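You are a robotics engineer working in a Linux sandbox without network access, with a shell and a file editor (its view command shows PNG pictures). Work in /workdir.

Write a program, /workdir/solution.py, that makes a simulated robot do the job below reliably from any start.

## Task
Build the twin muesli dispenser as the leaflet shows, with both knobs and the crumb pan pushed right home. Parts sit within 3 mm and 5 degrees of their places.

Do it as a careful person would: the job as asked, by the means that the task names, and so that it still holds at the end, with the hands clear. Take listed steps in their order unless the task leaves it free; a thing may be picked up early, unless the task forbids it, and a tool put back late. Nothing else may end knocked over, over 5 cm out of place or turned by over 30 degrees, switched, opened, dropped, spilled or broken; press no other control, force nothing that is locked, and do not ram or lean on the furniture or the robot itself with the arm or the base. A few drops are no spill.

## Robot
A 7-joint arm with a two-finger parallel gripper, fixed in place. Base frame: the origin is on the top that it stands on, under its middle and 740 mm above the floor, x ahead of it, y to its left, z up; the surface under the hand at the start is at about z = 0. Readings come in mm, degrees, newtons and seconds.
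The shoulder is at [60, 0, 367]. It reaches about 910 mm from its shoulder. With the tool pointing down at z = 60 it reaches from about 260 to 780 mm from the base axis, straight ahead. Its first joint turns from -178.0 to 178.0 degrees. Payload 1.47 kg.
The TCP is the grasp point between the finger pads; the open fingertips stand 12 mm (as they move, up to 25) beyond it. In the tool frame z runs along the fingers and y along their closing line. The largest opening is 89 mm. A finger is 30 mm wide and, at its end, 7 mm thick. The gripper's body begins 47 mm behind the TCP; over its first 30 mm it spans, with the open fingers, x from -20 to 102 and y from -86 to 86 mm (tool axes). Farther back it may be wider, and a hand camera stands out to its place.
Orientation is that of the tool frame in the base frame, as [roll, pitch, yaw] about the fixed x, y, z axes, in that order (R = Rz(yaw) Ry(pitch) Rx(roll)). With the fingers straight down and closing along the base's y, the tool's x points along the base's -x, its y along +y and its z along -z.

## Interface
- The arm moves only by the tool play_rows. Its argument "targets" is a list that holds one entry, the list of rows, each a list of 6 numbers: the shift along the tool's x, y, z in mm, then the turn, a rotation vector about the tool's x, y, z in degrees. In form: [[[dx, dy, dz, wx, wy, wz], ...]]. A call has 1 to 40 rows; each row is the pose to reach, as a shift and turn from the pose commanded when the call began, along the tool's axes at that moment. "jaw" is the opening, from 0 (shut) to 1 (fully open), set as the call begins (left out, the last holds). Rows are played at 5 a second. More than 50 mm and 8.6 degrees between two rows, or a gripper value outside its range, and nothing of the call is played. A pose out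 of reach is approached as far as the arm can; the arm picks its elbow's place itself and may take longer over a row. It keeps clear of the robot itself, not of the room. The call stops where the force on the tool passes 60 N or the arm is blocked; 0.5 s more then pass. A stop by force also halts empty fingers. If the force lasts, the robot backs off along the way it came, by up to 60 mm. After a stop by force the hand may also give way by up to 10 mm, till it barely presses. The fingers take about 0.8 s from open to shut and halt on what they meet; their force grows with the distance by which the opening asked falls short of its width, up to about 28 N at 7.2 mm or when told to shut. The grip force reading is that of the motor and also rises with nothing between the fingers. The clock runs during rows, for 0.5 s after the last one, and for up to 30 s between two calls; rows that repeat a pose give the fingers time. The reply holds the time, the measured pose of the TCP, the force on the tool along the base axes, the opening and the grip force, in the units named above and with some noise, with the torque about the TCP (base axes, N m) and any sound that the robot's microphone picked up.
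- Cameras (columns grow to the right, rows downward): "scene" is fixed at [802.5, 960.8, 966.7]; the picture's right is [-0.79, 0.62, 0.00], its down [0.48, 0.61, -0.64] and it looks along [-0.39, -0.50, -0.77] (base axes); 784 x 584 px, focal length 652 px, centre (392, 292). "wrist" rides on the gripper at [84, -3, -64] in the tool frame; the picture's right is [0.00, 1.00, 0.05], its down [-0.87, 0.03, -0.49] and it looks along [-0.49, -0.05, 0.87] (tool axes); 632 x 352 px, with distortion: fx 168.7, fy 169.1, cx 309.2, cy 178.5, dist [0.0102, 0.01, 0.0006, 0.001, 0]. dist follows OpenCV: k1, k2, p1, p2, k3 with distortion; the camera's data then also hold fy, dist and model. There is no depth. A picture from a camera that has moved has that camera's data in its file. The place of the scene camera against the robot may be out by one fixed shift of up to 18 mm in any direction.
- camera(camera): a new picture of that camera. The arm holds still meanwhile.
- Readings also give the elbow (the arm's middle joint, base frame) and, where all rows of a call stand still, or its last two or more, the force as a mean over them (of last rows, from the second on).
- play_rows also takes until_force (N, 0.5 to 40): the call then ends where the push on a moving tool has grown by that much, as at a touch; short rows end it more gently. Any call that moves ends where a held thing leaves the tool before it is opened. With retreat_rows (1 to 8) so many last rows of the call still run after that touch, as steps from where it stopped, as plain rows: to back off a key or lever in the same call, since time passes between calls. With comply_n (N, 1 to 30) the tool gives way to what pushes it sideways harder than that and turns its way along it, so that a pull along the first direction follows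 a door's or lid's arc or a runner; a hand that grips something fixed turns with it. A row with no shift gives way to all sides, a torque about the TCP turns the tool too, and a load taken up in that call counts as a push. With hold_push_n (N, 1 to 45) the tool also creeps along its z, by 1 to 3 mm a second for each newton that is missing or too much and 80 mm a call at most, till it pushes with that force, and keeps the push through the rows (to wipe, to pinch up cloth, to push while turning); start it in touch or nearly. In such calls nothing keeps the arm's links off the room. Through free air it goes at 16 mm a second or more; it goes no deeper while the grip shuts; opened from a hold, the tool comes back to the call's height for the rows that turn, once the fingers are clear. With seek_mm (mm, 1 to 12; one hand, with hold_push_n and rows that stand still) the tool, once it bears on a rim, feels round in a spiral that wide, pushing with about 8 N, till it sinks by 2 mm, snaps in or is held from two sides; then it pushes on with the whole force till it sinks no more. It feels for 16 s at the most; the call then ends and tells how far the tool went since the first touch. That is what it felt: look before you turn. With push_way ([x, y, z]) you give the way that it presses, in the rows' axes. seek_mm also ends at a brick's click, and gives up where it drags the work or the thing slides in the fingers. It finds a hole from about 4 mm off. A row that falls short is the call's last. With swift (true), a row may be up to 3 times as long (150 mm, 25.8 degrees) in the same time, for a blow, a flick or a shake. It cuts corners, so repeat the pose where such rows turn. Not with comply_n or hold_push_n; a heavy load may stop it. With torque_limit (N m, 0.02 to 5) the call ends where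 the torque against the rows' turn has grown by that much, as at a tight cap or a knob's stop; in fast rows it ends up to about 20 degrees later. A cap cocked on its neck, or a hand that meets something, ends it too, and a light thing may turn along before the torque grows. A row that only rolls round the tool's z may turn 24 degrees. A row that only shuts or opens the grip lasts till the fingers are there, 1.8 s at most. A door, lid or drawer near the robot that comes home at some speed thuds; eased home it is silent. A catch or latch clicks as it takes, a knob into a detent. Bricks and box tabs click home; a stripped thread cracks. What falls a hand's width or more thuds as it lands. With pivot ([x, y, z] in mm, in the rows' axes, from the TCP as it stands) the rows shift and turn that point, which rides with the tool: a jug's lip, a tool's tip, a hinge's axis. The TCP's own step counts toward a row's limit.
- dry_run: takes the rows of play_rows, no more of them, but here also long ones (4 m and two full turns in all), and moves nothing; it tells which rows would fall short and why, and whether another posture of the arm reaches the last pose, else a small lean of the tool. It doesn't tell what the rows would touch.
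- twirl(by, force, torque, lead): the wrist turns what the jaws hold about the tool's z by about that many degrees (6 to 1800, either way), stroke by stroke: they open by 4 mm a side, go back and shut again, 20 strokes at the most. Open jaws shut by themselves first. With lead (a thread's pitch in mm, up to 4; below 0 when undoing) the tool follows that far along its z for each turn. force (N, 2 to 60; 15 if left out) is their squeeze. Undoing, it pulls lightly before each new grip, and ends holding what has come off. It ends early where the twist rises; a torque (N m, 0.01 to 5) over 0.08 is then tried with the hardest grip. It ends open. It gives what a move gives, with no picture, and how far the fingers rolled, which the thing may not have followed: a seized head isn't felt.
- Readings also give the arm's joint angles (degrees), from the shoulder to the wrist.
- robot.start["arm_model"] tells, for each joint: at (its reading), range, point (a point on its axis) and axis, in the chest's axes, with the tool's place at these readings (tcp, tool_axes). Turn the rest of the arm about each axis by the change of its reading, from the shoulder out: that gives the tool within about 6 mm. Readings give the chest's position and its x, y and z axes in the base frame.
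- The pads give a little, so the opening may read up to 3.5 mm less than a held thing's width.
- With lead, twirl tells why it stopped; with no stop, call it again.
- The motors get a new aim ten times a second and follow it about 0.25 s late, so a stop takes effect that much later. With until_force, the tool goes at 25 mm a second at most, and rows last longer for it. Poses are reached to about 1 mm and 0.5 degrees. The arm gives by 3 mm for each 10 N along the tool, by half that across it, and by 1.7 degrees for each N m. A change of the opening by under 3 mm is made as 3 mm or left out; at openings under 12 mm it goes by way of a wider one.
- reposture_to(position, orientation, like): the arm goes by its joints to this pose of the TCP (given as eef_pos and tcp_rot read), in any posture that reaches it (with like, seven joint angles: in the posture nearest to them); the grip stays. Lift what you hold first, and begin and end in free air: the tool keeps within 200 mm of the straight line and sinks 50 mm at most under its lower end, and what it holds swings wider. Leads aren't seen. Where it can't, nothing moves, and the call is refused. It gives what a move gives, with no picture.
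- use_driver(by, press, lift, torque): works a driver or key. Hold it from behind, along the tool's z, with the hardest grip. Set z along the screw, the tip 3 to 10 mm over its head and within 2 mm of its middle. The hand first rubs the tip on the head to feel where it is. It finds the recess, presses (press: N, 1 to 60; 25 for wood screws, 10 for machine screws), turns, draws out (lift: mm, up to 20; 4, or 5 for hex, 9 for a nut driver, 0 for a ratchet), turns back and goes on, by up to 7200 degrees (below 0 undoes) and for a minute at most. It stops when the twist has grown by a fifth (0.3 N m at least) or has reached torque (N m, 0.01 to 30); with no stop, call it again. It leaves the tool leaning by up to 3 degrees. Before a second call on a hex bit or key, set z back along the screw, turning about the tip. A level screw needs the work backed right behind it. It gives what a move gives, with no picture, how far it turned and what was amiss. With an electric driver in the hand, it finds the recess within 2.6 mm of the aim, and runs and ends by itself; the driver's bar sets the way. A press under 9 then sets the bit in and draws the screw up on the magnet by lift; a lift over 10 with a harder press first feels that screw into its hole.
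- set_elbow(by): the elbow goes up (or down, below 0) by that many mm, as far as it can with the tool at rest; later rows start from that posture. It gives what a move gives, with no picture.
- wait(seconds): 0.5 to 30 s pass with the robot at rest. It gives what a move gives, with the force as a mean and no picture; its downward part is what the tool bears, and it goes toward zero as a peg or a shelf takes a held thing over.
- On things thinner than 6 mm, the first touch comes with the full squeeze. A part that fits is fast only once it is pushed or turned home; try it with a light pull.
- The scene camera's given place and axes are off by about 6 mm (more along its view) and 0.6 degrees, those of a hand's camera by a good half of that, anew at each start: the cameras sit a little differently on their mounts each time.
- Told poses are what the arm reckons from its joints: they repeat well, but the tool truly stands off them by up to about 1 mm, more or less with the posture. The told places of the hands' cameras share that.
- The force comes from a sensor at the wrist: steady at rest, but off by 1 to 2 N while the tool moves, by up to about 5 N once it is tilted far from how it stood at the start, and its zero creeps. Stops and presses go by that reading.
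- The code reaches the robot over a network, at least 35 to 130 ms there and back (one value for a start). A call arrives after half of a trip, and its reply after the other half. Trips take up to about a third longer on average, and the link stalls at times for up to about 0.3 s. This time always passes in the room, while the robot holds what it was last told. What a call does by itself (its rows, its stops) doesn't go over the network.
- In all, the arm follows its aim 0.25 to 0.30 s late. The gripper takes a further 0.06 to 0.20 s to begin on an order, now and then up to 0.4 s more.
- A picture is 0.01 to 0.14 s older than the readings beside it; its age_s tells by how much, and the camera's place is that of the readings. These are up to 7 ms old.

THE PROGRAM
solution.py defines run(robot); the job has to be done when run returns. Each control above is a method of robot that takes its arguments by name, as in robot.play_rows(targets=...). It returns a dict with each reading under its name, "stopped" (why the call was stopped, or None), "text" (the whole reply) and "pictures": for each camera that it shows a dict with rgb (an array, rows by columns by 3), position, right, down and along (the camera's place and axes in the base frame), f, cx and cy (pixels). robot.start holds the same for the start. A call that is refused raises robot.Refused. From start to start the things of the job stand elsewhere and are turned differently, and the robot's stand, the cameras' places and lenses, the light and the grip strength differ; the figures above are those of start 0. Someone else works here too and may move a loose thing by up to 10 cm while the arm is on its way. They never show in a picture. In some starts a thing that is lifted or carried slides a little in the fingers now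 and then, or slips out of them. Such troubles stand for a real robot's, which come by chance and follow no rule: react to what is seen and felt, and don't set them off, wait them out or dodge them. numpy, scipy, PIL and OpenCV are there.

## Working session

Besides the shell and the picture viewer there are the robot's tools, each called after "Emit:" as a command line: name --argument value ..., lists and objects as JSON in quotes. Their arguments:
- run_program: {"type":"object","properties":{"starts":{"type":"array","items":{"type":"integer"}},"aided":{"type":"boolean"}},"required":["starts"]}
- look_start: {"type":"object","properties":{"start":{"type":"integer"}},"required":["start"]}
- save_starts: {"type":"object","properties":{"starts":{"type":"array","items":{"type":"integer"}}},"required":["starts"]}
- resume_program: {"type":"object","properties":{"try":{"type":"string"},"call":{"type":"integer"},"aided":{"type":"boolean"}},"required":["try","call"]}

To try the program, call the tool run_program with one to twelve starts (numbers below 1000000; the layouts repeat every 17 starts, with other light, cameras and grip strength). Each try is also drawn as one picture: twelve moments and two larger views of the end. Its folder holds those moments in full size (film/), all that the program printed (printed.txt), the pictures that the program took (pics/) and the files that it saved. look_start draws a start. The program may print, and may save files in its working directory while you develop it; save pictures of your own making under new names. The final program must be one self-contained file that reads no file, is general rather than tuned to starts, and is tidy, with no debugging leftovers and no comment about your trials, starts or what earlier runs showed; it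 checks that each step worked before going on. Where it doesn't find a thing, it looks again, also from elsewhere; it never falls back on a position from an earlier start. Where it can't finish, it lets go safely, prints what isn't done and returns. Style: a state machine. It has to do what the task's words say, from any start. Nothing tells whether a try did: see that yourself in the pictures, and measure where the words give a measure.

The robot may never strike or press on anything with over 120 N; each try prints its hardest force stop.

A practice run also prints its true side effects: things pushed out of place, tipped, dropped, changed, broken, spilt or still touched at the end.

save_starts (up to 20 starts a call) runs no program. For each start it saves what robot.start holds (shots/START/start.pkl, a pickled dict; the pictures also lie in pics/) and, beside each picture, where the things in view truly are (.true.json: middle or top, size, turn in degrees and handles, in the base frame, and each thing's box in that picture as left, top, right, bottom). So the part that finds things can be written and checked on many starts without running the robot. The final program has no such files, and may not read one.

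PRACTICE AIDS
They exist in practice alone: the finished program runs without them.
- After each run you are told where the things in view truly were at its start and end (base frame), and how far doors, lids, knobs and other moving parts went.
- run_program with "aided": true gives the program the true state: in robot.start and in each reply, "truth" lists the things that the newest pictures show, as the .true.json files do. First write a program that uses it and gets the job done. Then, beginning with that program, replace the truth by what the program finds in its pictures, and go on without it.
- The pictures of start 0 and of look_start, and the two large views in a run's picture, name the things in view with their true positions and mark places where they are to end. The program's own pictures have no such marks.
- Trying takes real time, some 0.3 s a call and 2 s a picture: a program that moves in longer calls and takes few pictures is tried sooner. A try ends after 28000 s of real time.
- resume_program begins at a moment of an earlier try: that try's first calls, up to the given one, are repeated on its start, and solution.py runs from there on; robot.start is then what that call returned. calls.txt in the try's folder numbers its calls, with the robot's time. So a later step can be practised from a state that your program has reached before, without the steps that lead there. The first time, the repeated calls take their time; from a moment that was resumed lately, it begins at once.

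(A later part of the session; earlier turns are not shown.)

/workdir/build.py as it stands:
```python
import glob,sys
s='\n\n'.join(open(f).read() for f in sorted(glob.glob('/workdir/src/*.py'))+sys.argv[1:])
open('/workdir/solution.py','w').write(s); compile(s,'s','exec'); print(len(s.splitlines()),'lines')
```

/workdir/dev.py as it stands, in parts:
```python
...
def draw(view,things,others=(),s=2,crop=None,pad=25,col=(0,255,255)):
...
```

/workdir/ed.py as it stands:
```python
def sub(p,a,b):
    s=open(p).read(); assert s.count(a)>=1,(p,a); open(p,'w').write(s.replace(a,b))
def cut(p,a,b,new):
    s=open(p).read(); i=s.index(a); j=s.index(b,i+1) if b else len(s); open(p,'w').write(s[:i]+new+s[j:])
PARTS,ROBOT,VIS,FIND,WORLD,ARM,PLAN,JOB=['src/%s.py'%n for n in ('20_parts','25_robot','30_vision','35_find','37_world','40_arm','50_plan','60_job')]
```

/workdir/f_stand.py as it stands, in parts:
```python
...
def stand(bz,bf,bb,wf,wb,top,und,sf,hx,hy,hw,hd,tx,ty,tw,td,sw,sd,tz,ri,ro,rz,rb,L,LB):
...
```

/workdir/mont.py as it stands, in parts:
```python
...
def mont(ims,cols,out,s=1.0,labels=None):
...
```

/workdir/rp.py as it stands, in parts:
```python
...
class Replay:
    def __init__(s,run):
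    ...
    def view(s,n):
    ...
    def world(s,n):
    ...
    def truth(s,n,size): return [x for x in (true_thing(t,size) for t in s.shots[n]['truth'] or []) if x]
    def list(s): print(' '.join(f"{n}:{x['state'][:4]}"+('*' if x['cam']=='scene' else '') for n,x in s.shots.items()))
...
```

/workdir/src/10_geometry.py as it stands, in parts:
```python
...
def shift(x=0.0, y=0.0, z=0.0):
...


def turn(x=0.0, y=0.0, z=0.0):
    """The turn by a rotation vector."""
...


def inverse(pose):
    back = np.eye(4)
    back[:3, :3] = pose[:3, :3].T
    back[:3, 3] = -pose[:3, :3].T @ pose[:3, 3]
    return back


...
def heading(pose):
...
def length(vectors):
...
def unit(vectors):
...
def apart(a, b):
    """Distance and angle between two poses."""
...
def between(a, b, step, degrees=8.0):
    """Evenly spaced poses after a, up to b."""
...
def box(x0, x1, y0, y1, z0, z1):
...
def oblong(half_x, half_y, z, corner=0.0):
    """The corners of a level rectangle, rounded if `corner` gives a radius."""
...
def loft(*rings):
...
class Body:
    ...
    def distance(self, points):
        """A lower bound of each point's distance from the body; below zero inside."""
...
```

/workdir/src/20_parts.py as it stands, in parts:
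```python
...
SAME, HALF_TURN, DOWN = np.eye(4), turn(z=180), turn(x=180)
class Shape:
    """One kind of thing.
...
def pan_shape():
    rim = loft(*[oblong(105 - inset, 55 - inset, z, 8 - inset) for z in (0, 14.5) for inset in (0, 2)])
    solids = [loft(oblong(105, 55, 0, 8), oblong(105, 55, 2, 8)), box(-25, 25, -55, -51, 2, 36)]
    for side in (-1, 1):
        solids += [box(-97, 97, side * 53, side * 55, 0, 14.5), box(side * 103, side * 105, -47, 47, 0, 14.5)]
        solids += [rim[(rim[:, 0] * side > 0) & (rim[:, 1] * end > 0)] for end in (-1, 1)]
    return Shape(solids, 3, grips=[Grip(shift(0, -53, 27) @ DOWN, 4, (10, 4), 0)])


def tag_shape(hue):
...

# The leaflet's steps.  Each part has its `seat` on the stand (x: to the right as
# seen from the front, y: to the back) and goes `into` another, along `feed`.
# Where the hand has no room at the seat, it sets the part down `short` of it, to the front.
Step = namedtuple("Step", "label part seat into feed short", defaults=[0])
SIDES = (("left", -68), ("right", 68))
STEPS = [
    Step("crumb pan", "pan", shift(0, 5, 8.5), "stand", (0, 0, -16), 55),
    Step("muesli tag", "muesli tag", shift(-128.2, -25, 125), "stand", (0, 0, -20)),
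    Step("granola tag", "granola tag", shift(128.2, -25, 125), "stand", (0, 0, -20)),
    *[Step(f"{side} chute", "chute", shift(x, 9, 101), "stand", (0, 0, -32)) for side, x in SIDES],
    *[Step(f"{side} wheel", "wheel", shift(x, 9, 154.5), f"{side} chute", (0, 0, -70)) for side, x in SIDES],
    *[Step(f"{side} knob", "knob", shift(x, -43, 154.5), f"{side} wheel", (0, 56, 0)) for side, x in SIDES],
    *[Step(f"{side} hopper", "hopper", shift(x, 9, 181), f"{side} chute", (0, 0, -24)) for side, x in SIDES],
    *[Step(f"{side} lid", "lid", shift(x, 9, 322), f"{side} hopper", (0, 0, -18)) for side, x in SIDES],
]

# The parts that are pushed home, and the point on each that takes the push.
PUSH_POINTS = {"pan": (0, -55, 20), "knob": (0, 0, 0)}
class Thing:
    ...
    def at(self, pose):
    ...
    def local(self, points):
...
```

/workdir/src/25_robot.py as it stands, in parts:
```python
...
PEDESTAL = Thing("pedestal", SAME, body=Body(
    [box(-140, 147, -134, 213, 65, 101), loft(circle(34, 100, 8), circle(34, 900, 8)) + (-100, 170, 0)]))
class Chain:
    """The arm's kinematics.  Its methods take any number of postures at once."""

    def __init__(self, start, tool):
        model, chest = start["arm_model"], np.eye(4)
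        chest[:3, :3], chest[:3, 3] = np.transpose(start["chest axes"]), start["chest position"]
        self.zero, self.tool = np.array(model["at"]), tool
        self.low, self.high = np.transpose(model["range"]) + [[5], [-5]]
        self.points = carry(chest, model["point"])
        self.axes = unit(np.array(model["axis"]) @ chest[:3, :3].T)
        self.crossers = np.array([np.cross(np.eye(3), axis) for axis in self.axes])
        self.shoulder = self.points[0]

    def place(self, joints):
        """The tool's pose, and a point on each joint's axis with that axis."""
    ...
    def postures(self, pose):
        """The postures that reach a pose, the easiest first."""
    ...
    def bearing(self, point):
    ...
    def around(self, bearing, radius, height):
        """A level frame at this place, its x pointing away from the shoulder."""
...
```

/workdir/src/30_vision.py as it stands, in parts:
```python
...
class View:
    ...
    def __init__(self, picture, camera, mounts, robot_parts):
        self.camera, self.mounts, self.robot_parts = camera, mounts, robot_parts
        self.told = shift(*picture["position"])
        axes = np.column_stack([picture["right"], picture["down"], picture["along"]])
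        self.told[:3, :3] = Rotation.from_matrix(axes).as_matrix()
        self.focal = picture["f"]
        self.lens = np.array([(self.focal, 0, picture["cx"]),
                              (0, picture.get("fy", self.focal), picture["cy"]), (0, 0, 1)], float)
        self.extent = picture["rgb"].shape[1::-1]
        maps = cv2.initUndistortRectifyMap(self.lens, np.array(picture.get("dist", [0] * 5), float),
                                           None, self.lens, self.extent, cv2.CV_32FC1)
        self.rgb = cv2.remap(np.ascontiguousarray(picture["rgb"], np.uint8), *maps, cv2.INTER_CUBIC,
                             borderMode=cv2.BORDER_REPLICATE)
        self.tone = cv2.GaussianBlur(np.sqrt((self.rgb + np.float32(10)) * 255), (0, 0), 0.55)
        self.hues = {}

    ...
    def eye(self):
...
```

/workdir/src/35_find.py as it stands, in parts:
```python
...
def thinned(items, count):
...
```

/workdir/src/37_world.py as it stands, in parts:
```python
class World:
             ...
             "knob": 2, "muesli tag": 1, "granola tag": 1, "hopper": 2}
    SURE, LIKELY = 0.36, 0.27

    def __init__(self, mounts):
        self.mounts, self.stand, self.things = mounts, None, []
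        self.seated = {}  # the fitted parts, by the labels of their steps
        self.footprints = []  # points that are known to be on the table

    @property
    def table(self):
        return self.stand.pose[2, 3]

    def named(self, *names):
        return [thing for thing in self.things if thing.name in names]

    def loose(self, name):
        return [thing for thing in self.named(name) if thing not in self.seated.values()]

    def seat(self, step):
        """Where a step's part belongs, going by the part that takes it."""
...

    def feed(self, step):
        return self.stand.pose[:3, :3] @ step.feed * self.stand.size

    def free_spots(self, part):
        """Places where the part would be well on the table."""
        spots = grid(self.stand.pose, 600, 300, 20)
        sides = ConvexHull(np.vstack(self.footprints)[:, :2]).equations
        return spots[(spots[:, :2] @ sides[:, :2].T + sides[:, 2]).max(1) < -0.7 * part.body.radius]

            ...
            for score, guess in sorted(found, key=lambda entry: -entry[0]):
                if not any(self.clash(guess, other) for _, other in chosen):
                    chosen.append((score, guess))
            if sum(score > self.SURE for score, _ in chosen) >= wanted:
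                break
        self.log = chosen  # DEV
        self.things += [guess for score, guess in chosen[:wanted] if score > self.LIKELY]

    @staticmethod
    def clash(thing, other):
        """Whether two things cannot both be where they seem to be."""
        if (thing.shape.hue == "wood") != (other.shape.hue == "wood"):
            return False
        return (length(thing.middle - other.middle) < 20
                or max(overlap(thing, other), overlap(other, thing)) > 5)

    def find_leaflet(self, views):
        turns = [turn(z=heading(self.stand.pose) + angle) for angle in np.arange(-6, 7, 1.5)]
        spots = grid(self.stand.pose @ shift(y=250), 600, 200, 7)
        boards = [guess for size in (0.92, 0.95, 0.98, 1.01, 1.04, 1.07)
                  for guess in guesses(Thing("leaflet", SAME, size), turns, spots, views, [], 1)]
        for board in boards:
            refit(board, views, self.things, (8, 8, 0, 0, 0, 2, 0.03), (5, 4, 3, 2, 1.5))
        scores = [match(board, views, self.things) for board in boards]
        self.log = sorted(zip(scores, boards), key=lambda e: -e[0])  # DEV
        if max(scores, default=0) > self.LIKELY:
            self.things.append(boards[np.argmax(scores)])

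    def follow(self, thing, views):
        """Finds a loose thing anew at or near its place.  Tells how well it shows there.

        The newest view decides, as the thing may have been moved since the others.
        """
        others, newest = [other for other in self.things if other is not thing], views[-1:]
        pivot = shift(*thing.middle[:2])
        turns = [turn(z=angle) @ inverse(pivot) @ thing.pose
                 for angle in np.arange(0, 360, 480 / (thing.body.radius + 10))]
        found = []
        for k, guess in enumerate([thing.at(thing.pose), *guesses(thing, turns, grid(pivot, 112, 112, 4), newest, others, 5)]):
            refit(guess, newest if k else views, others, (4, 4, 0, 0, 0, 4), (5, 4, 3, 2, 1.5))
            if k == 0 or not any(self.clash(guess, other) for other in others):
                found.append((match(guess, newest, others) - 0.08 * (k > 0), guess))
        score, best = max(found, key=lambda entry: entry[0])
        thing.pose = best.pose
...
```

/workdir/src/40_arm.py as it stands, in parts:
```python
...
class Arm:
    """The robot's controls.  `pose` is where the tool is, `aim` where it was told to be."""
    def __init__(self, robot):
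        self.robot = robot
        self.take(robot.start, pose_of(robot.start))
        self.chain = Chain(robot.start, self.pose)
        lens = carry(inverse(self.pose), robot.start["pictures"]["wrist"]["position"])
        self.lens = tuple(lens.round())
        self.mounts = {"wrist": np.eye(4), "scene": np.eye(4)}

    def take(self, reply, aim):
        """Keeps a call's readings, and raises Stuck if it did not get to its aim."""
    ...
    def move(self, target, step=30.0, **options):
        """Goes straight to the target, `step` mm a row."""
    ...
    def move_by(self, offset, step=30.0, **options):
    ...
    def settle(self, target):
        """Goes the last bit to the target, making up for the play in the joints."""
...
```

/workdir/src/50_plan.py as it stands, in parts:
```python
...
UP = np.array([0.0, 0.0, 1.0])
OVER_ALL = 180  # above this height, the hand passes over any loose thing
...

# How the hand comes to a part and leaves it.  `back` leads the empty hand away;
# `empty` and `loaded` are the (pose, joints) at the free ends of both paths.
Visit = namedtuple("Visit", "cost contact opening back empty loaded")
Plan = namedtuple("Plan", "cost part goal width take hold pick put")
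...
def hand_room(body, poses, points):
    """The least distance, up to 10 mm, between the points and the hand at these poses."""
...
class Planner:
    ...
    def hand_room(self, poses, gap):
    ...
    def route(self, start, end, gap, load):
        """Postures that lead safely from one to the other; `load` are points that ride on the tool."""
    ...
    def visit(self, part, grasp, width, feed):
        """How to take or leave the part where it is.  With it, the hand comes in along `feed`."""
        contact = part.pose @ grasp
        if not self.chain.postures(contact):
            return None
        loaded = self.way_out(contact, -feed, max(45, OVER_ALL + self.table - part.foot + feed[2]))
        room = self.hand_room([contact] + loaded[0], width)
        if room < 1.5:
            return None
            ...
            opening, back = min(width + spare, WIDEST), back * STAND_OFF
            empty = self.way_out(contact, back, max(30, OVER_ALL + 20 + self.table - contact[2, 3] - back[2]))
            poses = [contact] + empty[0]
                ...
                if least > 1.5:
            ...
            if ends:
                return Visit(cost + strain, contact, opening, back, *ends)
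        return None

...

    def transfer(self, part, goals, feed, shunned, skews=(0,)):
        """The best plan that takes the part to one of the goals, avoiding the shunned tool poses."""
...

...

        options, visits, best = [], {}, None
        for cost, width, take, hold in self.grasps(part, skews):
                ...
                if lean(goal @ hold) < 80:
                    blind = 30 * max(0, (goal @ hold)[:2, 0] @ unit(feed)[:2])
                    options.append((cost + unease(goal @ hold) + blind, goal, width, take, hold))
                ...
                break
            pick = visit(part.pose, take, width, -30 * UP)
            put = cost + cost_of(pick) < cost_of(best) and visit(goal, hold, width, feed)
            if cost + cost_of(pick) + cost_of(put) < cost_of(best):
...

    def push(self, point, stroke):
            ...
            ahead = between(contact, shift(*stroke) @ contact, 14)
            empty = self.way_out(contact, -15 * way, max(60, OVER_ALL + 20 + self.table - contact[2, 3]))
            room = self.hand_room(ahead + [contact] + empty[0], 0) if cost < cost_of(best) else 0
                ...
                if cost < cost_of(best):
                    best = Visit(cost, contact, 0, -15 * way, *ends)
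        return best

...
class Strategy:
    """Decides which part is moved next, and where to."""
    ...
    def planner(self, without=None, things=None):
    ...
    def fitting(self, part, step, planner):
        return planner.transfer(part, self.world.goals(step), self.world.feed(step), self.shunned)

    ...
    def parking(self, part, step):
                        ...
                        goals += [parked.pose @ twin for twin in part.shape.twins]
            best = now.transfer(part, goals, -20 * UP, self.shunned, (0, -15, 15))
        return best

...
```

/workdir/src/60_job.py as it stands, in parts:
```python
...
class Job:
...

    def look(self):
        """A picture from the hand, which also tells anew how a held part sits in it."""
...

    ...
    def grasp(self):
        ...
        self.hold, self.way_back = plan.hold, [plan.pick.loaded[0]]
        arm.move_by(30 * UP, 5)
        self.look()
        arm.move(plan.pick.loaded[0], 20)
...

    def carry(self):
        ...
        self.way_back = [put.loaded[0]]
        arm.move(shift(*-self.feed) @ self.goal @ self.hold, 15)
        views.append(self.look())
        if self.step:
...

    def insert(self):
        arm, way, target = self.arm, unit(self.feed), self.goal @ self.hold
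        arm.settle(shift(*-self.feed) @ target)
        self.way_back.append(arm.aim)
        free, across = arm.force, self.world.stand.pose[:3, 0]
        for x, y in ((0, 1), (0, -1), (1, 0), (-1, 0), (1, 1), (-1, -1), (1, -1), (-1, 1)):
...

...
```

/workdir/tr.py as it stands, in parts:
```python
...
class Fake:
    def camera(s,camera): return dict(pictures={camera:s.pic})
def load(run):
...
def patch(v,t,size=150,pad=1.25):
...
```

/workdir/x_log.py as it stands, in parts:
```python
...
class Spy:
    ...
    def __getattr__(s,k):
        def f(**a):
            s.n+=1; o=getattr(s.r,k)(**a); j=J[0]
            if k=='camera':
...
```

View /workdir/v/a.png

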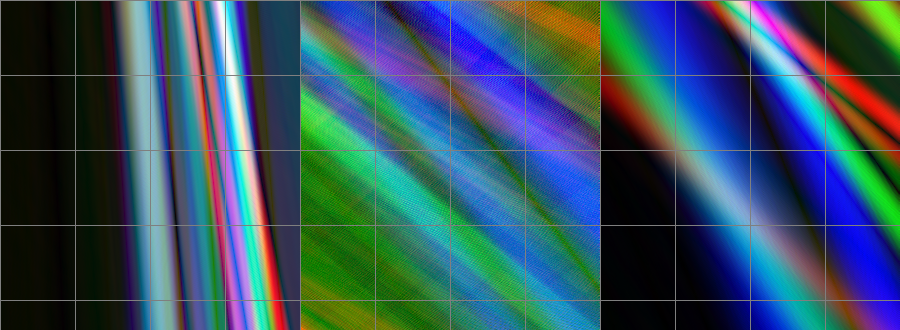

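```bash
cd /workdir && export OMP_NUM_THREADS=1 OPENBLAS_NUM_THREADS=1; python3 - <<'E'
from ed import *
cut(PARTS,'    rim = loft(*[oblong(105','    return Shape(solids, 3, grips','''    rim = loft(*[oblong(105 - inset, 55 - inset, z, 8 - inset)
                 for inset, z in ((0, 0), (0, 15), (3, 15), (5, 5), (5, 0))])
    solids = [loft(oblong(105, 55, 0, 8), oblong(105, 55, 5, 8)), box(-25, 25, -55, -51, 2, 36)]
    x, y = rim[:, 0], rim[:, 1]
    for side in (-1, 1):
        solids += [rim[(x * side > 98) & (abs(y) < 47.1)], rim[(y * side > 48) & (abs(x) < 97.1)]]
        solids += [rim[(x * side > 0) & (y * end > 0)] for end in (-1, 1)]
''')
cut(PARTS,"# The leaflet's steps","# The parts that are pushed",'''# The leaflet's steps.  Each part has its `seat` on the stand (x: to the right as
# seen from the front, y: to the back) and goes `into` another.  Where the hand has
# no room at the seat, it sets the part down `short` of it, to the front.  The
# `legs` lead from there out into the open; the part comes in along them.
Step = namedtuple("Step", "label part seat into legs short", defaults=[0])
SIDES = (("left", -68), ("right", 68))
STEPS = [
    Step("crumb pan", "pan", shift(0, 5, 8.5), "stand", [(0, 0, 16), (0, -60, 0)], 55),
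    Step("muesli tag", "muesli tag", shift(-128.2, -25, 125), "stand", [(0, 0, 20)]),
    Step("granola tag", "granola tag", shift(128.2, -25, 125), "stand", [(0, 0, 20)]),
    *[Step(f"{side} chute", "chute", shift(x, 9, 101), "stand", [(0, 0, 32)]) for side, x in SIDES],
    *[Step(f"{side} wheel", "wheel", shift(x, 9, 154.5), f"{side} chute", [(0, 0, 70)]) for side, x in SIDES],
    *[Step(f"{side} knob", "knob", shift(x, -43, 154.5), f"{side} wheel", [(0, -56, 0)]) for side, x in SIDES],
    *[Step(f"{side} hopper", "hopper", shift(x, 9, 181), f"{side} chute", [(0, 0, 24)]) for side, x in SIDES],
    *[Step(f"{side} lid", "lid", shift(x, 9, 322), f"{side} hopper", [(0, 0, 18)]) for side, x in SIDES],
]
''')
cut(WORLD,'    def feed(self','    def free_spots','''    def legs(self, step):
        """The legs of a step in the base frame; without a step, those for setting a part aside."""
        return np.array(step.legs if step else [(0, 0, 20)]) @ self.stand.pose[:3, :3].T * self.stand.size

''')
cut(PLAN,'    @staticmethod\n    def way_out','        room = self.hand_room([contact] + loaded','''    @staticmethod
    def way_out(contact, legs, rise):
        """Poses that lead from a contact along some legs and then up, and how many of them are a must."""
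        path = [contact]
        for leg in legs:
            path += between(path[-1], shift(*leg) @ path[-1], 14)
        return path[1:] + between(path[-1], shift(z=rise) @ path[-1], 28), len(path)

    def lift(self, part):
        """The legs along which a part comes clear: straight up, or else out from under something."""
        skin = part.world(thinned(part.shape.skin, 300))
        near = [thing for thing in [PEDESTAL, *self.things]
                if length((thing.middle - part.middle)[:2]) < thing.body.radius + part.body.radius + 100]
        options = [np.array([30 * UP])] + [np.array([rise * UP, turn(z=heading(part.pose) + angle)[:3, 0] * reach])
                                           for reach in (25, 60, 120) for rise in (12, 0.5) for angle in range(0, 360, 45)]
        for legs in options:
            points = np.vstack([skin + pose[:3, 3] for pose in self.way_out(SAME, [*legs, 150 * UP], 1)[0]])
            if all(thing.body.distance(thing.local(points)).min() > -2.5 for thing in near):
                return legs
        return options[0]

    def visit(self, part, grasp, width, legs):
        """How to take or leave the part where it is.  With it, the hand moves along the legs."""
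        contact = part.pose @ grasp
        if not self.chain.postures(contact):
            return None
        loaded = self.way_out(contact, legs, max(45, OVER_ALL + self.table - part.foot - legs[:, 2].sum()))
''')
sub(PLAN,'self.way_out(contact, back, max','self.way_out(contact, [back], max')
sub(PLAN,'self.way_out(contact, -15 * way, max','self.way_out(contact, [-15 * way], max')
sub(PLAN,'''`back` leads the empty hand away;
# `empty` and `loaded` are the (pose, joints) at the free ends of both paths.''','''`back` leads the empty hand away,
# `legs` the loaded one; `empty` and `loaded` are the (pose, joints) at their free ends.''')
sub(PLAN,'opening back empty','opening back legs empty')
sub(PLAN,'opening, back, *ends)','opening, back, legs, *ends)')
sub(PLAN,'0, -15 * way, *ends)','0, -15 * way, [stroke], *ends)')
sub(PLAN,'def transfer(self, part, goals, feed,','def transfer(self, part, goals, legs,')
sub(PLAN,'max(0, (goal @ hold)[:2, 0] @ unit(feed)[:2])','max(0, -(goal @ hold)[:2, 0] @ unit(legs[0])[:2])')
sub(PLAN,'options, visits, best = [], {}, None','options, visits, best, lift = [], {}, None, self.lift(part)')
sub(PLAN,'take, width, -30 * UP)','take, width, lift)')
sub(PLAN,'hold, width, feed)','hold, width, legs)')
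sub(PLAN,'self.world.feed(step)','self.world.legs(step)')
sub(PLAN,'goals, -20 * UP,','goals, self.world.legs(None),')
cut(JOB,'    @property\n    def feed','    def look','')
sub(JOB,'''        arm.move_by(30 * UP, 5)
''','''        for leg in plan.pick.legs:
            arm.move_by(leg, 5)
''')
sub(JOB,'''        arm.move(shift(*-self.feed) @ self.goal @ self.hold, 15)
''','''        for offset in np.cumsum(put.legs, 0)[::-1]:
            arm.move(shift(*offset) @ self.goal @ self.hold, 15)
            self.way_back.append(arm.aim)
''')
sub(JOB,'''        arm, way, target = self.arm, unit(self.feed), self.goal @ self.hold
        arm.settle(shift(*-self.feed) @ target)
        self.way_back.append(arm.aim)
''','''        arm, leg, target = self.arm, self.world.legs(self.step)[0], self.goal @ self.hold
        arm.settle(shift(*leg) @ target)
        way = -unit(leg)
''')
E
python3 build.py x_aid.py x_log.py;  cat > t.py <<'E'
from rp import *
R=Replay('014_start2'); V=[]
w,p=R.world(37); m=p.middle
for n in (37,39,45):
    V.append(R.view(n)); t=time.time(); s=w.follow(p,V); print(n,s,p.middle-m,time.time()-t)
t=time.time();print(Strategy(R.arm,w).planner(p).lift(p),time.time()-t)
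p.pose=w.seat(STEPS[0]);t=time.time();print(Strategy(R.arm,w).planner(p).lift(p),time.time()-t)
E
python3 t.py
```

```text
1801 lines
37 0.40105627390275 [-1.22  0.14  0.  ] 0.36510801315307617
39 0.49205820693057106 [-1.23  0.33  0.  ] 0.41320204734802246
45 0.4747460429955115 [-1.38  0.47  0.  ] 0.37468934059143066
[[ 0.  0. 30.]] 0.014981985092163086
[[  0.     0.    12.  ]
 [100.94  64.9    0.  ]] 0.140486478805542
```

Emit:
run_program --starts '[2]' --aided true

```text
start 2: the program ran to its end; ended at 645 s after 518 calls; force stops 0; side effects: mu knob a is still touched; picture: runs/015_start2/film.png
truly, at the start (base frame, mm): crumb pan middle [302.0, 413.0, 16.0], turned 124.0 degrees; muesli tag middle [227.0, 635.0, 26.0], turned -48.0 degrees; chute middle [236.0, 115.0, 44.0], turned 133.0 degrees; paddle wheel middle [329.0, 169.0, 18.0], turned 107.0 degrees; portion knob middle [537.0, -15.0, 20.0], turned 166.0 degrees; hopper middle [270.0, 3.0, 79.0], turned -58.0 degrees; hopper lid middle [448.0, 197.0, 15.0], turned 131.0 degrees; granola tag middle [475.0, 15.0, 26.0], turned -21.0 degrees; chute middle [22.0, 480.0, 44.0], turned -62.0 degrees; paddle wheel middle [111.0, 603.0, 18.0], turned 139.0 degrees; portion knob middle [274.0, 591.0, 20.0], turned 138.0 degrees; hopper middle [-45.0, 632.0, 70.0], turned 138.0 degrees; hopper lid middle [99.0, 753.0, 15.0], turned -86.0 degrees; parts rest middle [490.0, 1.0, 10.0], turned 161.0 degrees; hopper holder middle [270.0, 3.0, 10.0], turned 122.0 degrees; dispenser stand middle [172.0, 335.0, 65.0], turned 123.0 degrees
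truly, at the end (base frame, mm): crumb pan middle [168.0, 333.0, 26.0], turned 123.0 degrees; muesli tag middle [258.0, 245.0, 141.0], turned 123.0 degrees; chute middle [129.0, 385.0, 141.0], turned 123.0 degrees; paddle wheel middle [201.0, 276.0, 148.0], turned 122.0 degrees; portion knob middle [257.0, 312.0, 192.0], turned 123.0 degrees; hopper middle [270.0, 3.0, 79.0], turned -58.0 degrees; hopper lid middle [448.0, 197.0, 15.0], turned 131.0 degrees; granola tag middle [125.0, 452.0, 141.0], turned -57.0 degrees; chute middle [199.0, 276.0, 141.0], turned 122.0 degrees; paddle wheel middle [129.0, 385.0, 148.0], turned 123.0 degrees; portion knob middle [274.0, 591.0, 20.0], turned 138.0 degrees; hopper middle [-45.0, 632.0, 70.0], turned 138.0 degrees; hopper lid middle [99.0, 753.0, 15.0], turned -86.0 degrees; dispenser stand middle [172.0, 336.0, 65.0], turned 123.0 degrees; parts rest middle [248.0, 617.0, 10.0], turned 138.0 degrees; hopper holder middle [270.0, 3.0, 10.0], turned 122.0 degrees
rt>RELE off -0.7,0,0.7 creep(0.7 Fmax 2.6,0.7,3.6)
#267 release>CHEC  
#268 check>CHOO  stand[0,-0.1,-0.2|57] seated[-1.2,-0.5,-1.2,-0.2,-0.2,0.1|61]
#268 choose>APPR == right chute cost 26 w44 lean 15,15 
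#281 approach>GRAS  chut[0,0,0.6|71] chut[0.1,-0.1,-0.1|78] chut[0.3,0.2,-0.1|63]
#285 grasp>CARR gap 44.4 held[-1.0,0.4,-0.2|59]
    #289 play_rows  {'out of reach, approached as far as the arm can': 'row 13 (row 13: joint 1 at its end (1 is at the shoulder); short by 11.0 mm and 2.0 degrees)'} F [0.5, -0.2, -0.1]
#289 carry>None  
CARRY: the arm fell short
#290 recover>CARR  held[0.3,0.5,0.3|42]
    #294 play_rows  {'out of reach, approached as far as the arm can': 'row 3 (row 3: joint 1 at its end (1 is at the shoulder); short by 21.0 mm and 4.0 degrees)'} F [0.4, -0.1, -0.2]
#294 carry>None  
CARRY: the arm fell short
#295 recover>CARR  held[-1.0,0.1,-0.4|38]
#301 carry>INSE  held[0.3,-0.1,0.2|61] stand[-0.8,0.1,0|40] held[0.1,-0.1,0.1|61] stand[-0.2,-0.1,-0.1|35]
#324 insert>RELE off 1.1,-0.4,-0.4 creep(-0.4 Fmax 1.5,0.4,2.8)
#328 release>CHEC  
#329 check>CHOO  stand[-0.2,0,0|43] seated[0.4,-0.2,-0.4,-0.1,-0.1,-0.1|72]
#329 choose>APPR == right wheel cost 4 w54 lean 0,0 
#338 approach>GRAS  whee[0.8,-0.6,0.7|59] whee[-0.5,-0.2,-0.6|55] whee[-0.7,-0.2,-0.3|76]
#342 grasp>CARR gap 53.9 held[-0.8,0.2,0|70]
#346 carry>INSE  held[0.2,-0.1,0.5|69] stand[1.3,-0.1,0.1|61] held[-0.5,0.4,0.4|61] stand[-0.2,-0.2,0.1|50]
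#387 insert>RELE off -1.0,-0.2,0.1 creep(0.1 Fmax 0.4,1.0,4.7)
#391 release>CHEC  
#392 check>CHOO  stand[0.2,0.4,-0.2|54] seated[0.9,-0.5,0.9,-0.2,0.9,-0.1|52]
#392 choose>APPR == left wheel cost 4 w54 lean 0,0 
#404 approach>GRAS  whee[0.2,-0.7,-0.3|53] whee[-0.2,-0.1,0.1|46] whee[-1.1,0.3,-0.1|69]
#408 grasp>CARR gap 53.9 held[-1.0,0.4,0|69]
#412 carry>INSE  held[-0.1,0.2,0.4|67] stand[-0.4,0,0.2|58] held[0.2,-0.4,0.3|63] stand[0.2,0.1,-0.1|54]
#452 insert>RELE off -0.3,-0.6,0.1 creep(0.1 Fmax 0.6,0.7,2.7)
#456 release>CHEC  
#457 check>CHOO  stand[0.2,-0.1,-0.1|52] seated[0.7,-0.7,0.1,-0.2,0.7,0|57]
#457 choose>APPR == left knob cost 12 w30 lean 0,0 
#469 approach>GRAS  knob[0.7,-1.0,-0.5|48] knob[0.1,0,0.2|59] knob[-0.2,-0.1,0|52]
#473 grasp>CARR gap 30.4 held[-4.1,2.9,-0.4|49]
#478 carry>INSE  held[0.1,-0.1,-0.2|43] stand[-0.1,-0.5,-0.1|61] held[0.5,-0.4,-0.5|55] stand[0,-0.2,0|62]
#515 insert>None off -0.2,5.1,-1.1 creep(None Fmax 0.7,1.2,0.7)
INSERT: the part does not go in
#518 recover>FINI  held[-0.1,-0.3,-0.1|46]
#518 finish>DONE
```

```bash
cd /workdir; export OMP_NUM_THREADS=1 OPENBLAS_NUM_THREADS=1; head -50 runs/015_start2/printed.txt | cut -c1-170 | sed -n '1,/#268/p'; cat > t.py <<'E'
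from rp import *
R=Replay('015_start2'); ns=list(R.shots)[-5:]; ims=[]
for n in (ns[0],ns[1],ns[2],ns[3]):
    w,p=R.world(n); v=R.view(n); ims.append(draw(v,w.things,w.things,3)[330:800,650:1250])
    t=[x for x in R.truth(n,p.size) if x.name==p.name and length(x.middle-p.middle)<20]; print(n,[(x.middle-p.middle)@R.arm.pose[:3,:3] for x in t])
mont(ims,2,'v/a.png')
E
python3 t.py
```

```text
#32 survey>CHOO  
#32 choose>APPR == crumb pan cost 11 w4 lean 0,0 
#45 approach>GRAS  pan[1.0,0.6,-0.3|39] pan[-0.1,0.1,-0.4|46] pan[0.3,0,-0.3|43]
#49 grasp>CARR gap 4.0 held[0.2,0,-0.3|36]
#54 carry>INSE  held[0.2,0.1,0|42] stand[-0.8,1.4,-0.1|62] held[0.4,-0.2,0.4|44] stand[0.8,0.1,0.1|13]
#66 insert>RELE off 0,-0.2,2.0 creep(1.8 Fmax 0.4,0.2,4.7)
#70 release>PUSH  
#80 push>CHEC  stand[0.3,0.7,-0.1|41] creep(2.2 Fmax 0.3,2.8,0.1)
#81 check>CHOO  stand[-0.6,-1.4,0.1|53] seated[-0.1,-1.0,1.8,0.8,0.3,-0.1|43]
#81 choose>APPR == muesli tag cost 2 w4 lean 0,0 
#92 approach>GRAS  mues[-0.1,-0.3,0.1|64] mues[0.1,0,0.2|67] mues[0,0,0.1|56]
#96 grasp>CARR gap 4.0 held[0.2,0.3,-0.2|48]
#101 carry>INSE  held[-0.1,0.2,0.6|42] stand[0,-0.1,-0.1|63] held[-0.1,0.2,1.1|39] stand[-0.1,0,0|62]
#118 insert>RELE off 0.8,-0.8,0.1 creep(0.1 Fmax 1.2,1.0,5.8)
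#122 release>CHEC  
#123 check>CHOO  stand[-0.1,-0.3,-0.1|66] seated[0.4,-0.6,0.1,-0.3,0.3,-0.3|0]
#123 choose>APPR == granola tag cost 1 w4 lean 0,0 
#126 approach>None  gran[4.3,-4.5,-1.8|44]
APPROACH: the granola tag is not where it was
#127 recover>SEAR  
#127 search>CHOO  
#127 choose>APPR == granola tag cost 1 w4 lean 0,0 
#132 approach>None  gran[-0.9,0.1,1.6|61] gran[-3.8,3.3,0.3|71]
APPROACH: the granola tag is not where it was
#134 recover>SEAR  
#134 search>CHOO  
#134 choose>APPR == granola tag cost 1 w4 lean 0,0 
#137 approach>None  gran[4.5,-2.8,-1.6|36]
APPROACH: the granola tag is not where it was
#138 recover>SEAR  
#138 search>CHOO  
#138 choose>APPR == granola tag cost 2 w4 lean 0,0 
#150 approach>None  gran[3.3,3.3,-3.2|15] gran[-6.8,-2.0,-0.4|33] gran[-1.3,1.4,4.9|49]
APPROACH: the granola tag is not where it was
#153 recover>SEAR  
#153 search>CHOO  
#153 choose>APPR == granola tag cost 2 w4 lean 0,0 
#165 approach>GRAS  gran[0.4,-0.2,1.0|37] gran[0,0.1,-0.7|73] gran[0,0.2,0|64]
#169 grasp>CARR gap 4.0 held[0.2,-0.3,0.4|35]
#174 carry>INSE  held[0.1,-0.4,-0.1|35] stand[-0.4,0.1,0.1|60] held[0,-0.3,0.2|31] stand[0.2,0.1,0|59]
#216 insert>RELE off -1.0,-0.2,1.4 creep(12 Fmax 0.7,0.7,3.9) creep(13 Fmax 0.7,0.2,2.5) creep(12 Fmax 1.1,0.8,3.4) creep(13 Fmax 0.3,0.3,2.5) creep(1.4 Fmax 0.1,0.4,2.5)
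#220 release>CHEC  
#221 check>CHOO  stand[0,-0.3,0.1|56] seated[-0.4,0,0.5,1.1,-0.1,0.6|56]
#221 choose>APPR == left chute cost 6 w44 lean 0,0 
#232 approach>GRAS  chut[-0.2,-0.2,0.1|49] chut[0,0,0.1|56] chut[0.1,0.1,0.2|32]
#236 grasp>CARR gap 44.4 held[-0.8,0.4,-0.7|52]
#241 carry>INSE  held[-0.3,0,0.4|58] stand[0.8,0.4,0.1|52] held[0.1,-0.3,0.1|53] stand[-0.1,0,0|55]
#263 insert>RELE off -0.7,0,0.7 creep(0.7 Fmax 2.6,0.7,3.6)
#267 release>CHEC  
#268 check>CHOO  stand[0,-0.1,-0.2|57] seated[-1.2,-0.5,-1.2,-0.2,-0.2,0.1|61]
469 [array([-1.3 , -0.15,  0.01])]
472 [array([-1.37, -0.54,  0.42])]
476 [array([ 3.36,  0.64, -2.1 ])]
478 [array([ 2.47,  0.09, -2.25])]
```

View /workdir/v/a.png

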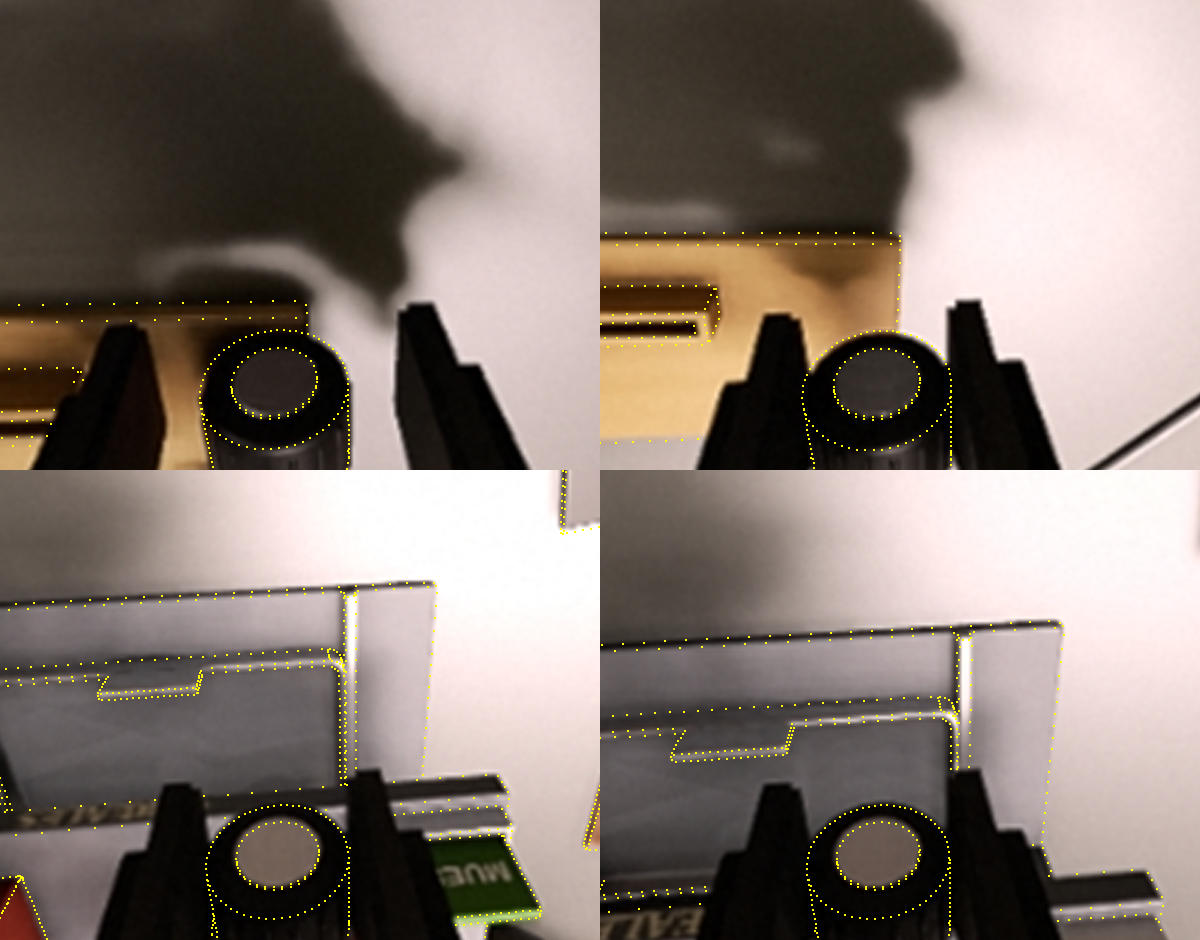

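```bash
cd /workdir && export OMP_NUM_THREADS=1 OPENBLAS_NUM_THREADS=1; cat > t.py <<'E'
from rp import *
R=Replay('015_start2'); ims=[]
for n,x in R.shots.items():
    if 268<n<302: print(n,x['state'],x['pose'][:3,3].round(),x['joints'].round())
for n in [24,26,29,32,122,123]+[n for n in R.shots if 125<n<152][:12:2]:
    if n not in R.shots: n-=1
    w,p=R.world(max(n,81) if n>40 else 81); v=R.view(n)
    T=[t for t in R.truth(n,w.stand.size) if 'tag' in t.name]; t=min(T,key=lambda t:length(t.middle-v.eye))
    ims.append(patch(v,t,200,1.6))
mont(ims,6,'v/a.png')
E
python3 t.py
```

```text
273 approach [223. 129. 198.] [ 53.  -5.   8. 150. 159. -41. -56.]
275 approach [223. 129. 142.] [ 55.   5.  10. 153. 150. -31. -42.]
281 approach [233. 119.  89.] [ 63.  15.   4. 157. 132. -20. -19.]
284 grasp [233. 119. 119.] [ 54.   9.   9. 155. 142. -26. -34.]
290 recover [218. 515. 358.] [176. -36. -86. 110. 134. -31. -33.]
295 recover [158. 584. 586.] [175. -37. -78.  91. 169. -21. -70.]
299 carry [126. 389. 269.] [ 91.  -1.  -6. 127. -10.  67. 148.]
301 carry [127. 388. 218.] [ 90.   3.  -5. 131. -10.  58. 149.]
```

View /workdir/v/a.png

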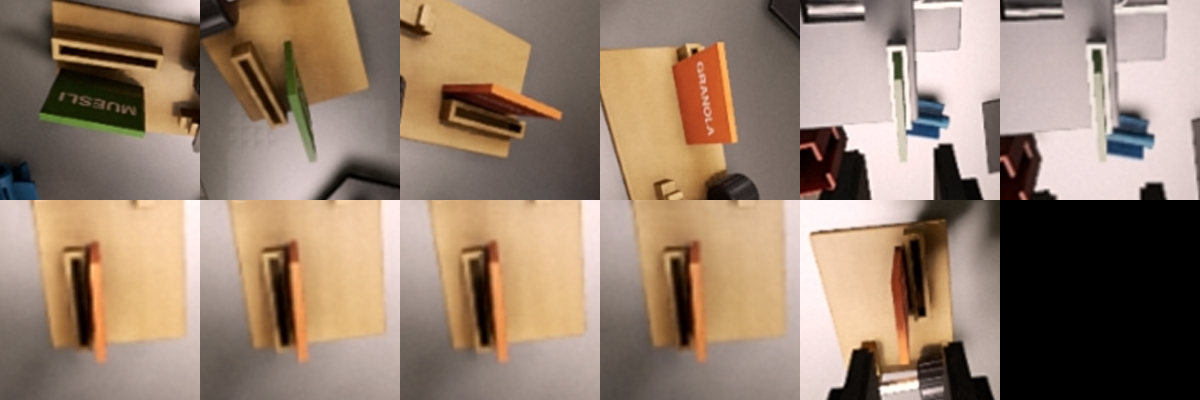

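```bash
cd /workdir && sed -n 283,302p runs/015_start2/calls.txt | tr '\n' ';'; export OMP_NUM_THREADS=1 OPENBLAS_NUM_THREADS=1; cat > t.py <<'E'
from rp import *
R=Replay('015_start2'); w,p=R.world(273); S=Strategy(R.arm,w); step=[s for s in STEPS if s.label=='right chute'][0]
pl=S.fitting(p,step,S.planner(p)); print(pl.pick.loaded[1],pl.pick.loaded[0][:3,3],pl.put.loaded[1])
print(S.planner(p).route(pl.pick.loaded[1],pl.put.loaded[1],pl.width,p.at(inverse(pl.hold)).world(thinned(p.shape.skin,300))))
print(R.arm.chain.low,R.arm.chain.high)
E
python3 t.py
cat > x_t.py <<'E'
np.set_printoptions(precision=0,suppress=True,linewidth=200)
def run(robot):
    print([k for k in robot.start])
    import pickle
    q0=np.array(robot.start['joint angles']); print(q0,robot.start['eef_pos'])
E

```

```text
283 370.8 s play_rows;284 370.9 s camera;285 373.5 s play_rows;286 377.9 s play_rows;287 381.2 s play_rows;288 381.2 s camera;289 385.0 s play_rows;290 386.4 s play_rows;291 386.5 s camera;292 389.3 s reposture_to;293 391.6 s reposture_to;294 394.0 s reposture_to;295 394.1 s camera;296 395.9 s play_rows;297 396.0 s camera;298 397.2 s play_rows;299 398.3 s play_rows;300 399.3 s play_rows;301 400.3 s play_rows;302 401.4 s play_rows;[ 47.42 -15.37   6.87 145.74 163.91 -53.5  -68.91] [232.9  118.33 268.54] [ 90.4   -1.02  -5.1  126.78  -9.99  66.52 147.56]
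[array([ 90.4 ,  -1.02,  -5.1 , 126.78,  -9.99,  66.52, 147.56])]
[-170. -111. -170.    2. -170.  -90. -170.] [170. 113. 170. 176. 170. 173. 170.]
```

```bash
cd /workdir && python3 - <<'E'
import pickle
L=pickle.load(open('runs/015_start2/log.pkl','rb')); s=L['start']
import numpy as np
print(s['arm_model'])
E
sed -i 's/s.n+=1; o=getattr(s.r,k)(\*\*a); j=J\[0\]/j=J[0]\n            try: o=getattr(s.r,k)(**a); s.n+=1\n            except s.Refused as e: print("    refused",k,e,j.arm.joints.round(),np.round(a.get("like",0))); raise/' x_log.py
cat > x_t.py <<'E'
np.set_printoptions(precision=0,suppress=True,linewidth=200)
def run(robot):
    print([k for k in robot.start])
    st=dict(robot.start); st['pictures']=robot.camera(camera='wrist')['pictures']; robot.start.update(st)
    arm=Arm(robot); c=arm.chain; q0=arm.joints; T0=arm.pose; q1=np.array([ 90.4 ,  -1.02,  -5.1 , 126.78,  -9.99,  66.52, 147.56])
    def go(q,l):
        T=c.place(q)[0]
        try: arm.take(robot.reposture_to(position=T[:3,3].tolist(),orientation=Rotation.from_matrix(T[:3,:3]).as_euler('xyz',degrees=True).tolist(),like=q.tolist()),T); print(l,'ok',q,arm.joints-q,T[:3,3]); return True
        except robot.Refused as e: print(l,'REF',q,T[:3,3],e)
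    print(q0)
    go(q0,'same')
    for f in (.1,.33,.5,.67,1):
        if go(q0+(q1-q0)*f,f): go(q0,'back')
    for d in (20,40,80):
        arm.move(shift(*c.around(c.bearing(T0[:3,3]),0,0)[:3,0]*d)@T0); print(d,arm.joints)
        if go(arm.joints+(q1-arm.joints)/3,'third') or go(q1,'all'): break
E
python3 build.py x_t.py
```

```text
{'at': [71.68, -13.69, -43.95, 128.36, -10.68, 61.94, -146.35], 'range': [[-175.0, 175.0], [-116.0, 118.0], [-175.0, 175.0], [-3.0, 181.0], [-175.0, 175.0], [-95.0, 178.0], [-175.0, 175.0]], 'point': [[60.0, 0.0, 0.0], [60.0, 0.0, 0.0], [38.2, -65.8, 284.7], [84.3, -42.4, 293.7], [373.9, 132.9, 200.1], [373.9, 132.9, 200.1], [437.2, 175.1, 103.2]], 'axis': [[0.0, 0.0, 1.0], [-0.9493, 0.3143, 0.0], [-0.0744, -0.2246, 0.9716], [-0.4716, 0.8664, 0.1642], [0.7351, 0.4891, -0.4694], [-0.5537, 0.8327, 0.0006], [0.0005, 0.0011, -1.0]], 'slides': [False, False, False, False, False, False, False], 'tcp': [437.3, 175.3, -46.6], 'tool_axes': [[-1.0, 0.0005, -0.0005], [0.0005, 1.0, 0.0011], [0.0005, 0.0011, -1.0]]}
1706 lines
```

Emit:
resume_program --try "015_start2" --call 285

```text
start 2: the program ran to its end; ended at 392 s after 12 calls; force stops 0; side effects: mu chute a is still touched; picture: runs/016_start2/film.png
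truly, at the start (base frame, mm): crumb pan middle [302.0, 413.0, 16.0], turned 124.0 degrees; muesli tag middle [227.0, 635.0, 26.0], turned -48.0 degrees; chute middle [236.0, 115.0, 44.0], turned 133.0 degrees; paddle wheel middle [329.0, 169.0, 18.0], turned 107.0 degrees; portion knob middle [537.0, -15.0, 20.0], turned 166.0 degrees; hopper middle [270.0, 3.0, 79.0], turned -58.0 degrees; hopper lid middle [448.0, 197.0, 15.0], turned 131.0 degrees; granola tag middle [475.0, 15.0, 26.0], turned -21.0 degrees; chute middle [22.0, 480.0, 44.0], turned -62.0 degrees; paddle wheel middle [111.0, 603.0, 18.0], turned 139.0 degrees; portion knob middle [274.0, 591.0, 20.0], turned 138.0 degrees; hopper middle [-45.0, 632.0, 70.0], turned 138.0 degrees; hopper lid middle [99.0, 753.0, 15.0], turned -86.0 degrees; parts rest middle [490.0, 1.0, 10.0], turned 161.0 degrees; hopper holder middle [270.0, 3.0, 10.0], turned 122.0 degrees; dispenser stand middle [172.0, 335.0, 65.0], turned 123.0 degrees
truly, at the end (base frame, mm): crumb pan middle [168.0, 333.0, 26.0], turned 123.0 degrees; muesli tag middle [258.0, 245.0, 141.0], turned 123.0 degrees; chute middle [296.0, 238.0, 227.0], turned -105.0 degrees; paddle wheel middle [329.0, 169.0, 18.0], turned 107.0 degrees; portion knob middle [537.0, -15.0, 20.0], turned 166.0 degrees; hopper middle [270.0, 3.0, 79.0], turned -58.0 degrees; hopper lid middle [448.0, 197.0, 15.0], turned 131.0 degrees; granola tag middle [125.0, 452.0, 141.0], turned -57.0 degrees; chute middle [199.0, 276.0, 141.0], turned 123.0 degrees; paddle wheel middle [111.0, 603.0, 18.0], turned 139.0 degrees; portion knob middle [274.0, 591.0, 20.0], turned 138.0 degrees; hopper middle [-45.0, 632.0, 70.0], turned 138.0 degrees; hopper lid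 middle [99.0, 753.0, 15.0], turned -86.0 degrees; dispenser stand middle [172.0, 336.0, 65.0], turned 123.0 degrees; hopper holder middle [270.0, 3.0, 10.0], turned 122.0 degrees; parts rest middle [490.0, 1.0, 10.0], turned 161.0 degrees
['stopped', 'text', 'clock', 'eef_pos', 'tcp_rot', 'force', 'wrist_torque', 'finger_gap', 'grip_force', 'joint angles', 'elbow', "joints allow a turn about the tool's z of", 'chest position', 'chest axes', 'pictures', 'arm_model']
[ 49. -15.   6. 146. 164. -54. -68.]
same REF [ 49. -15.   6. 146. 164. -54. -68.] [418.   4. 272.] it found no way there; nothing moved
0.1 REF [ 53. -14.   5. 144. 146. -42. -47.] [490.  43. 312.] it found no way there; nothing moved
0.33 ok [ 63. -11.   2. 140. 106. -14.   3.] [-124.   56.   89.    0.  -86.    3. -104.] [565. 262. 332.]
back ok [ 49. -15.   6. 146. 164. -54. -68.] [ -93.  -18.   36.    6. -126.  103.  -50.] [418.   4. 272.]
0.5 REF [ 70.  -8.   0. 136.  77.   6.  40.] [486. 447. 288.] it found no way there; nothing moved
0.67 REF [ 77.  -6.  -1. 133.  47.  27.  76.] [338. 492. 212.] it found no way there; nothing moved
1 ok [ 90.  -1.  -5. 127. -10.  67. 148.] [  39.  -76.  -55.   23.  -60.   27. -121.] [288. 243. 272.]
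back REF [ 49. -15.   6. 146. 164. -54. -68.] [418.   4. 272.] it found no way there; nothing moved
20 [101. -67. -43. 162. -50.  92. 136.]
third REF [ 98. -45. -30. 150. -37.  84. 140.] [418.  53. 337.] it found no way there; nothing moved
all ok [ 90.  -1.  -5. 127. -10.  67. 148.] [  39.  -76.  -55.   24.  -60.   27. -121.] [288. 243. 272.]
```

```bash
cd /workdir && python3 - <<'E'
from ed import *
sub(ROBOT,"def __init__(self, start, tool):","def __init__(self, start):")
sub(ROBOT,'''        model, chest = start["arm_model"], np.eye(4)
        chest[:3, :3], chest[:3, 3] = np.transpose(start["chest axes"]), start["chest position"]
        self.zero, self.tool = np.array(model["at"]), tool
''','''        model, chest = start["arm_model"], placed(start["chest position"], start["chest axes"])
        self.zero, self.tool = np.array(model["at"]), chest @ placed(model["tcp"], model["tool_axes"])
''')
sub('src/10_geometry.py','def inverse(pose):','''def placed(position, axes):
    """The pose with this origin and these x, y and z axes."""
    pose = shift(*position)
    pose[:3, :3] = Rotation.from_matrix(np.transpose(axes)).as_matrix()
    return pose


def inverse(pose):''')
sub(VIS,'''        self.told = shift(*picture["position"])
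        axes = np.column_stack([picture["right"], picture["down"], picture["along"]])
        self.told[:3, :3] = Rotation.from_matrix(axes).as_matrix()
''','''        self.told = placed(picture["position"], [picture["right"], picture["down"], picture["along"]])
''')
sub(ARM,"Chain(robot.start, self.pose)","Chain(robot.start)")
from rp import *
R=Replay('015_start2'); print(np.max([apart(R.arm.chain.place(x['joints'])[0],x['pose']) for x in R.shots.values()],0))
E
python3 build.py x_t.py
```

```text
[1.6  0.17]
1710 lines
```

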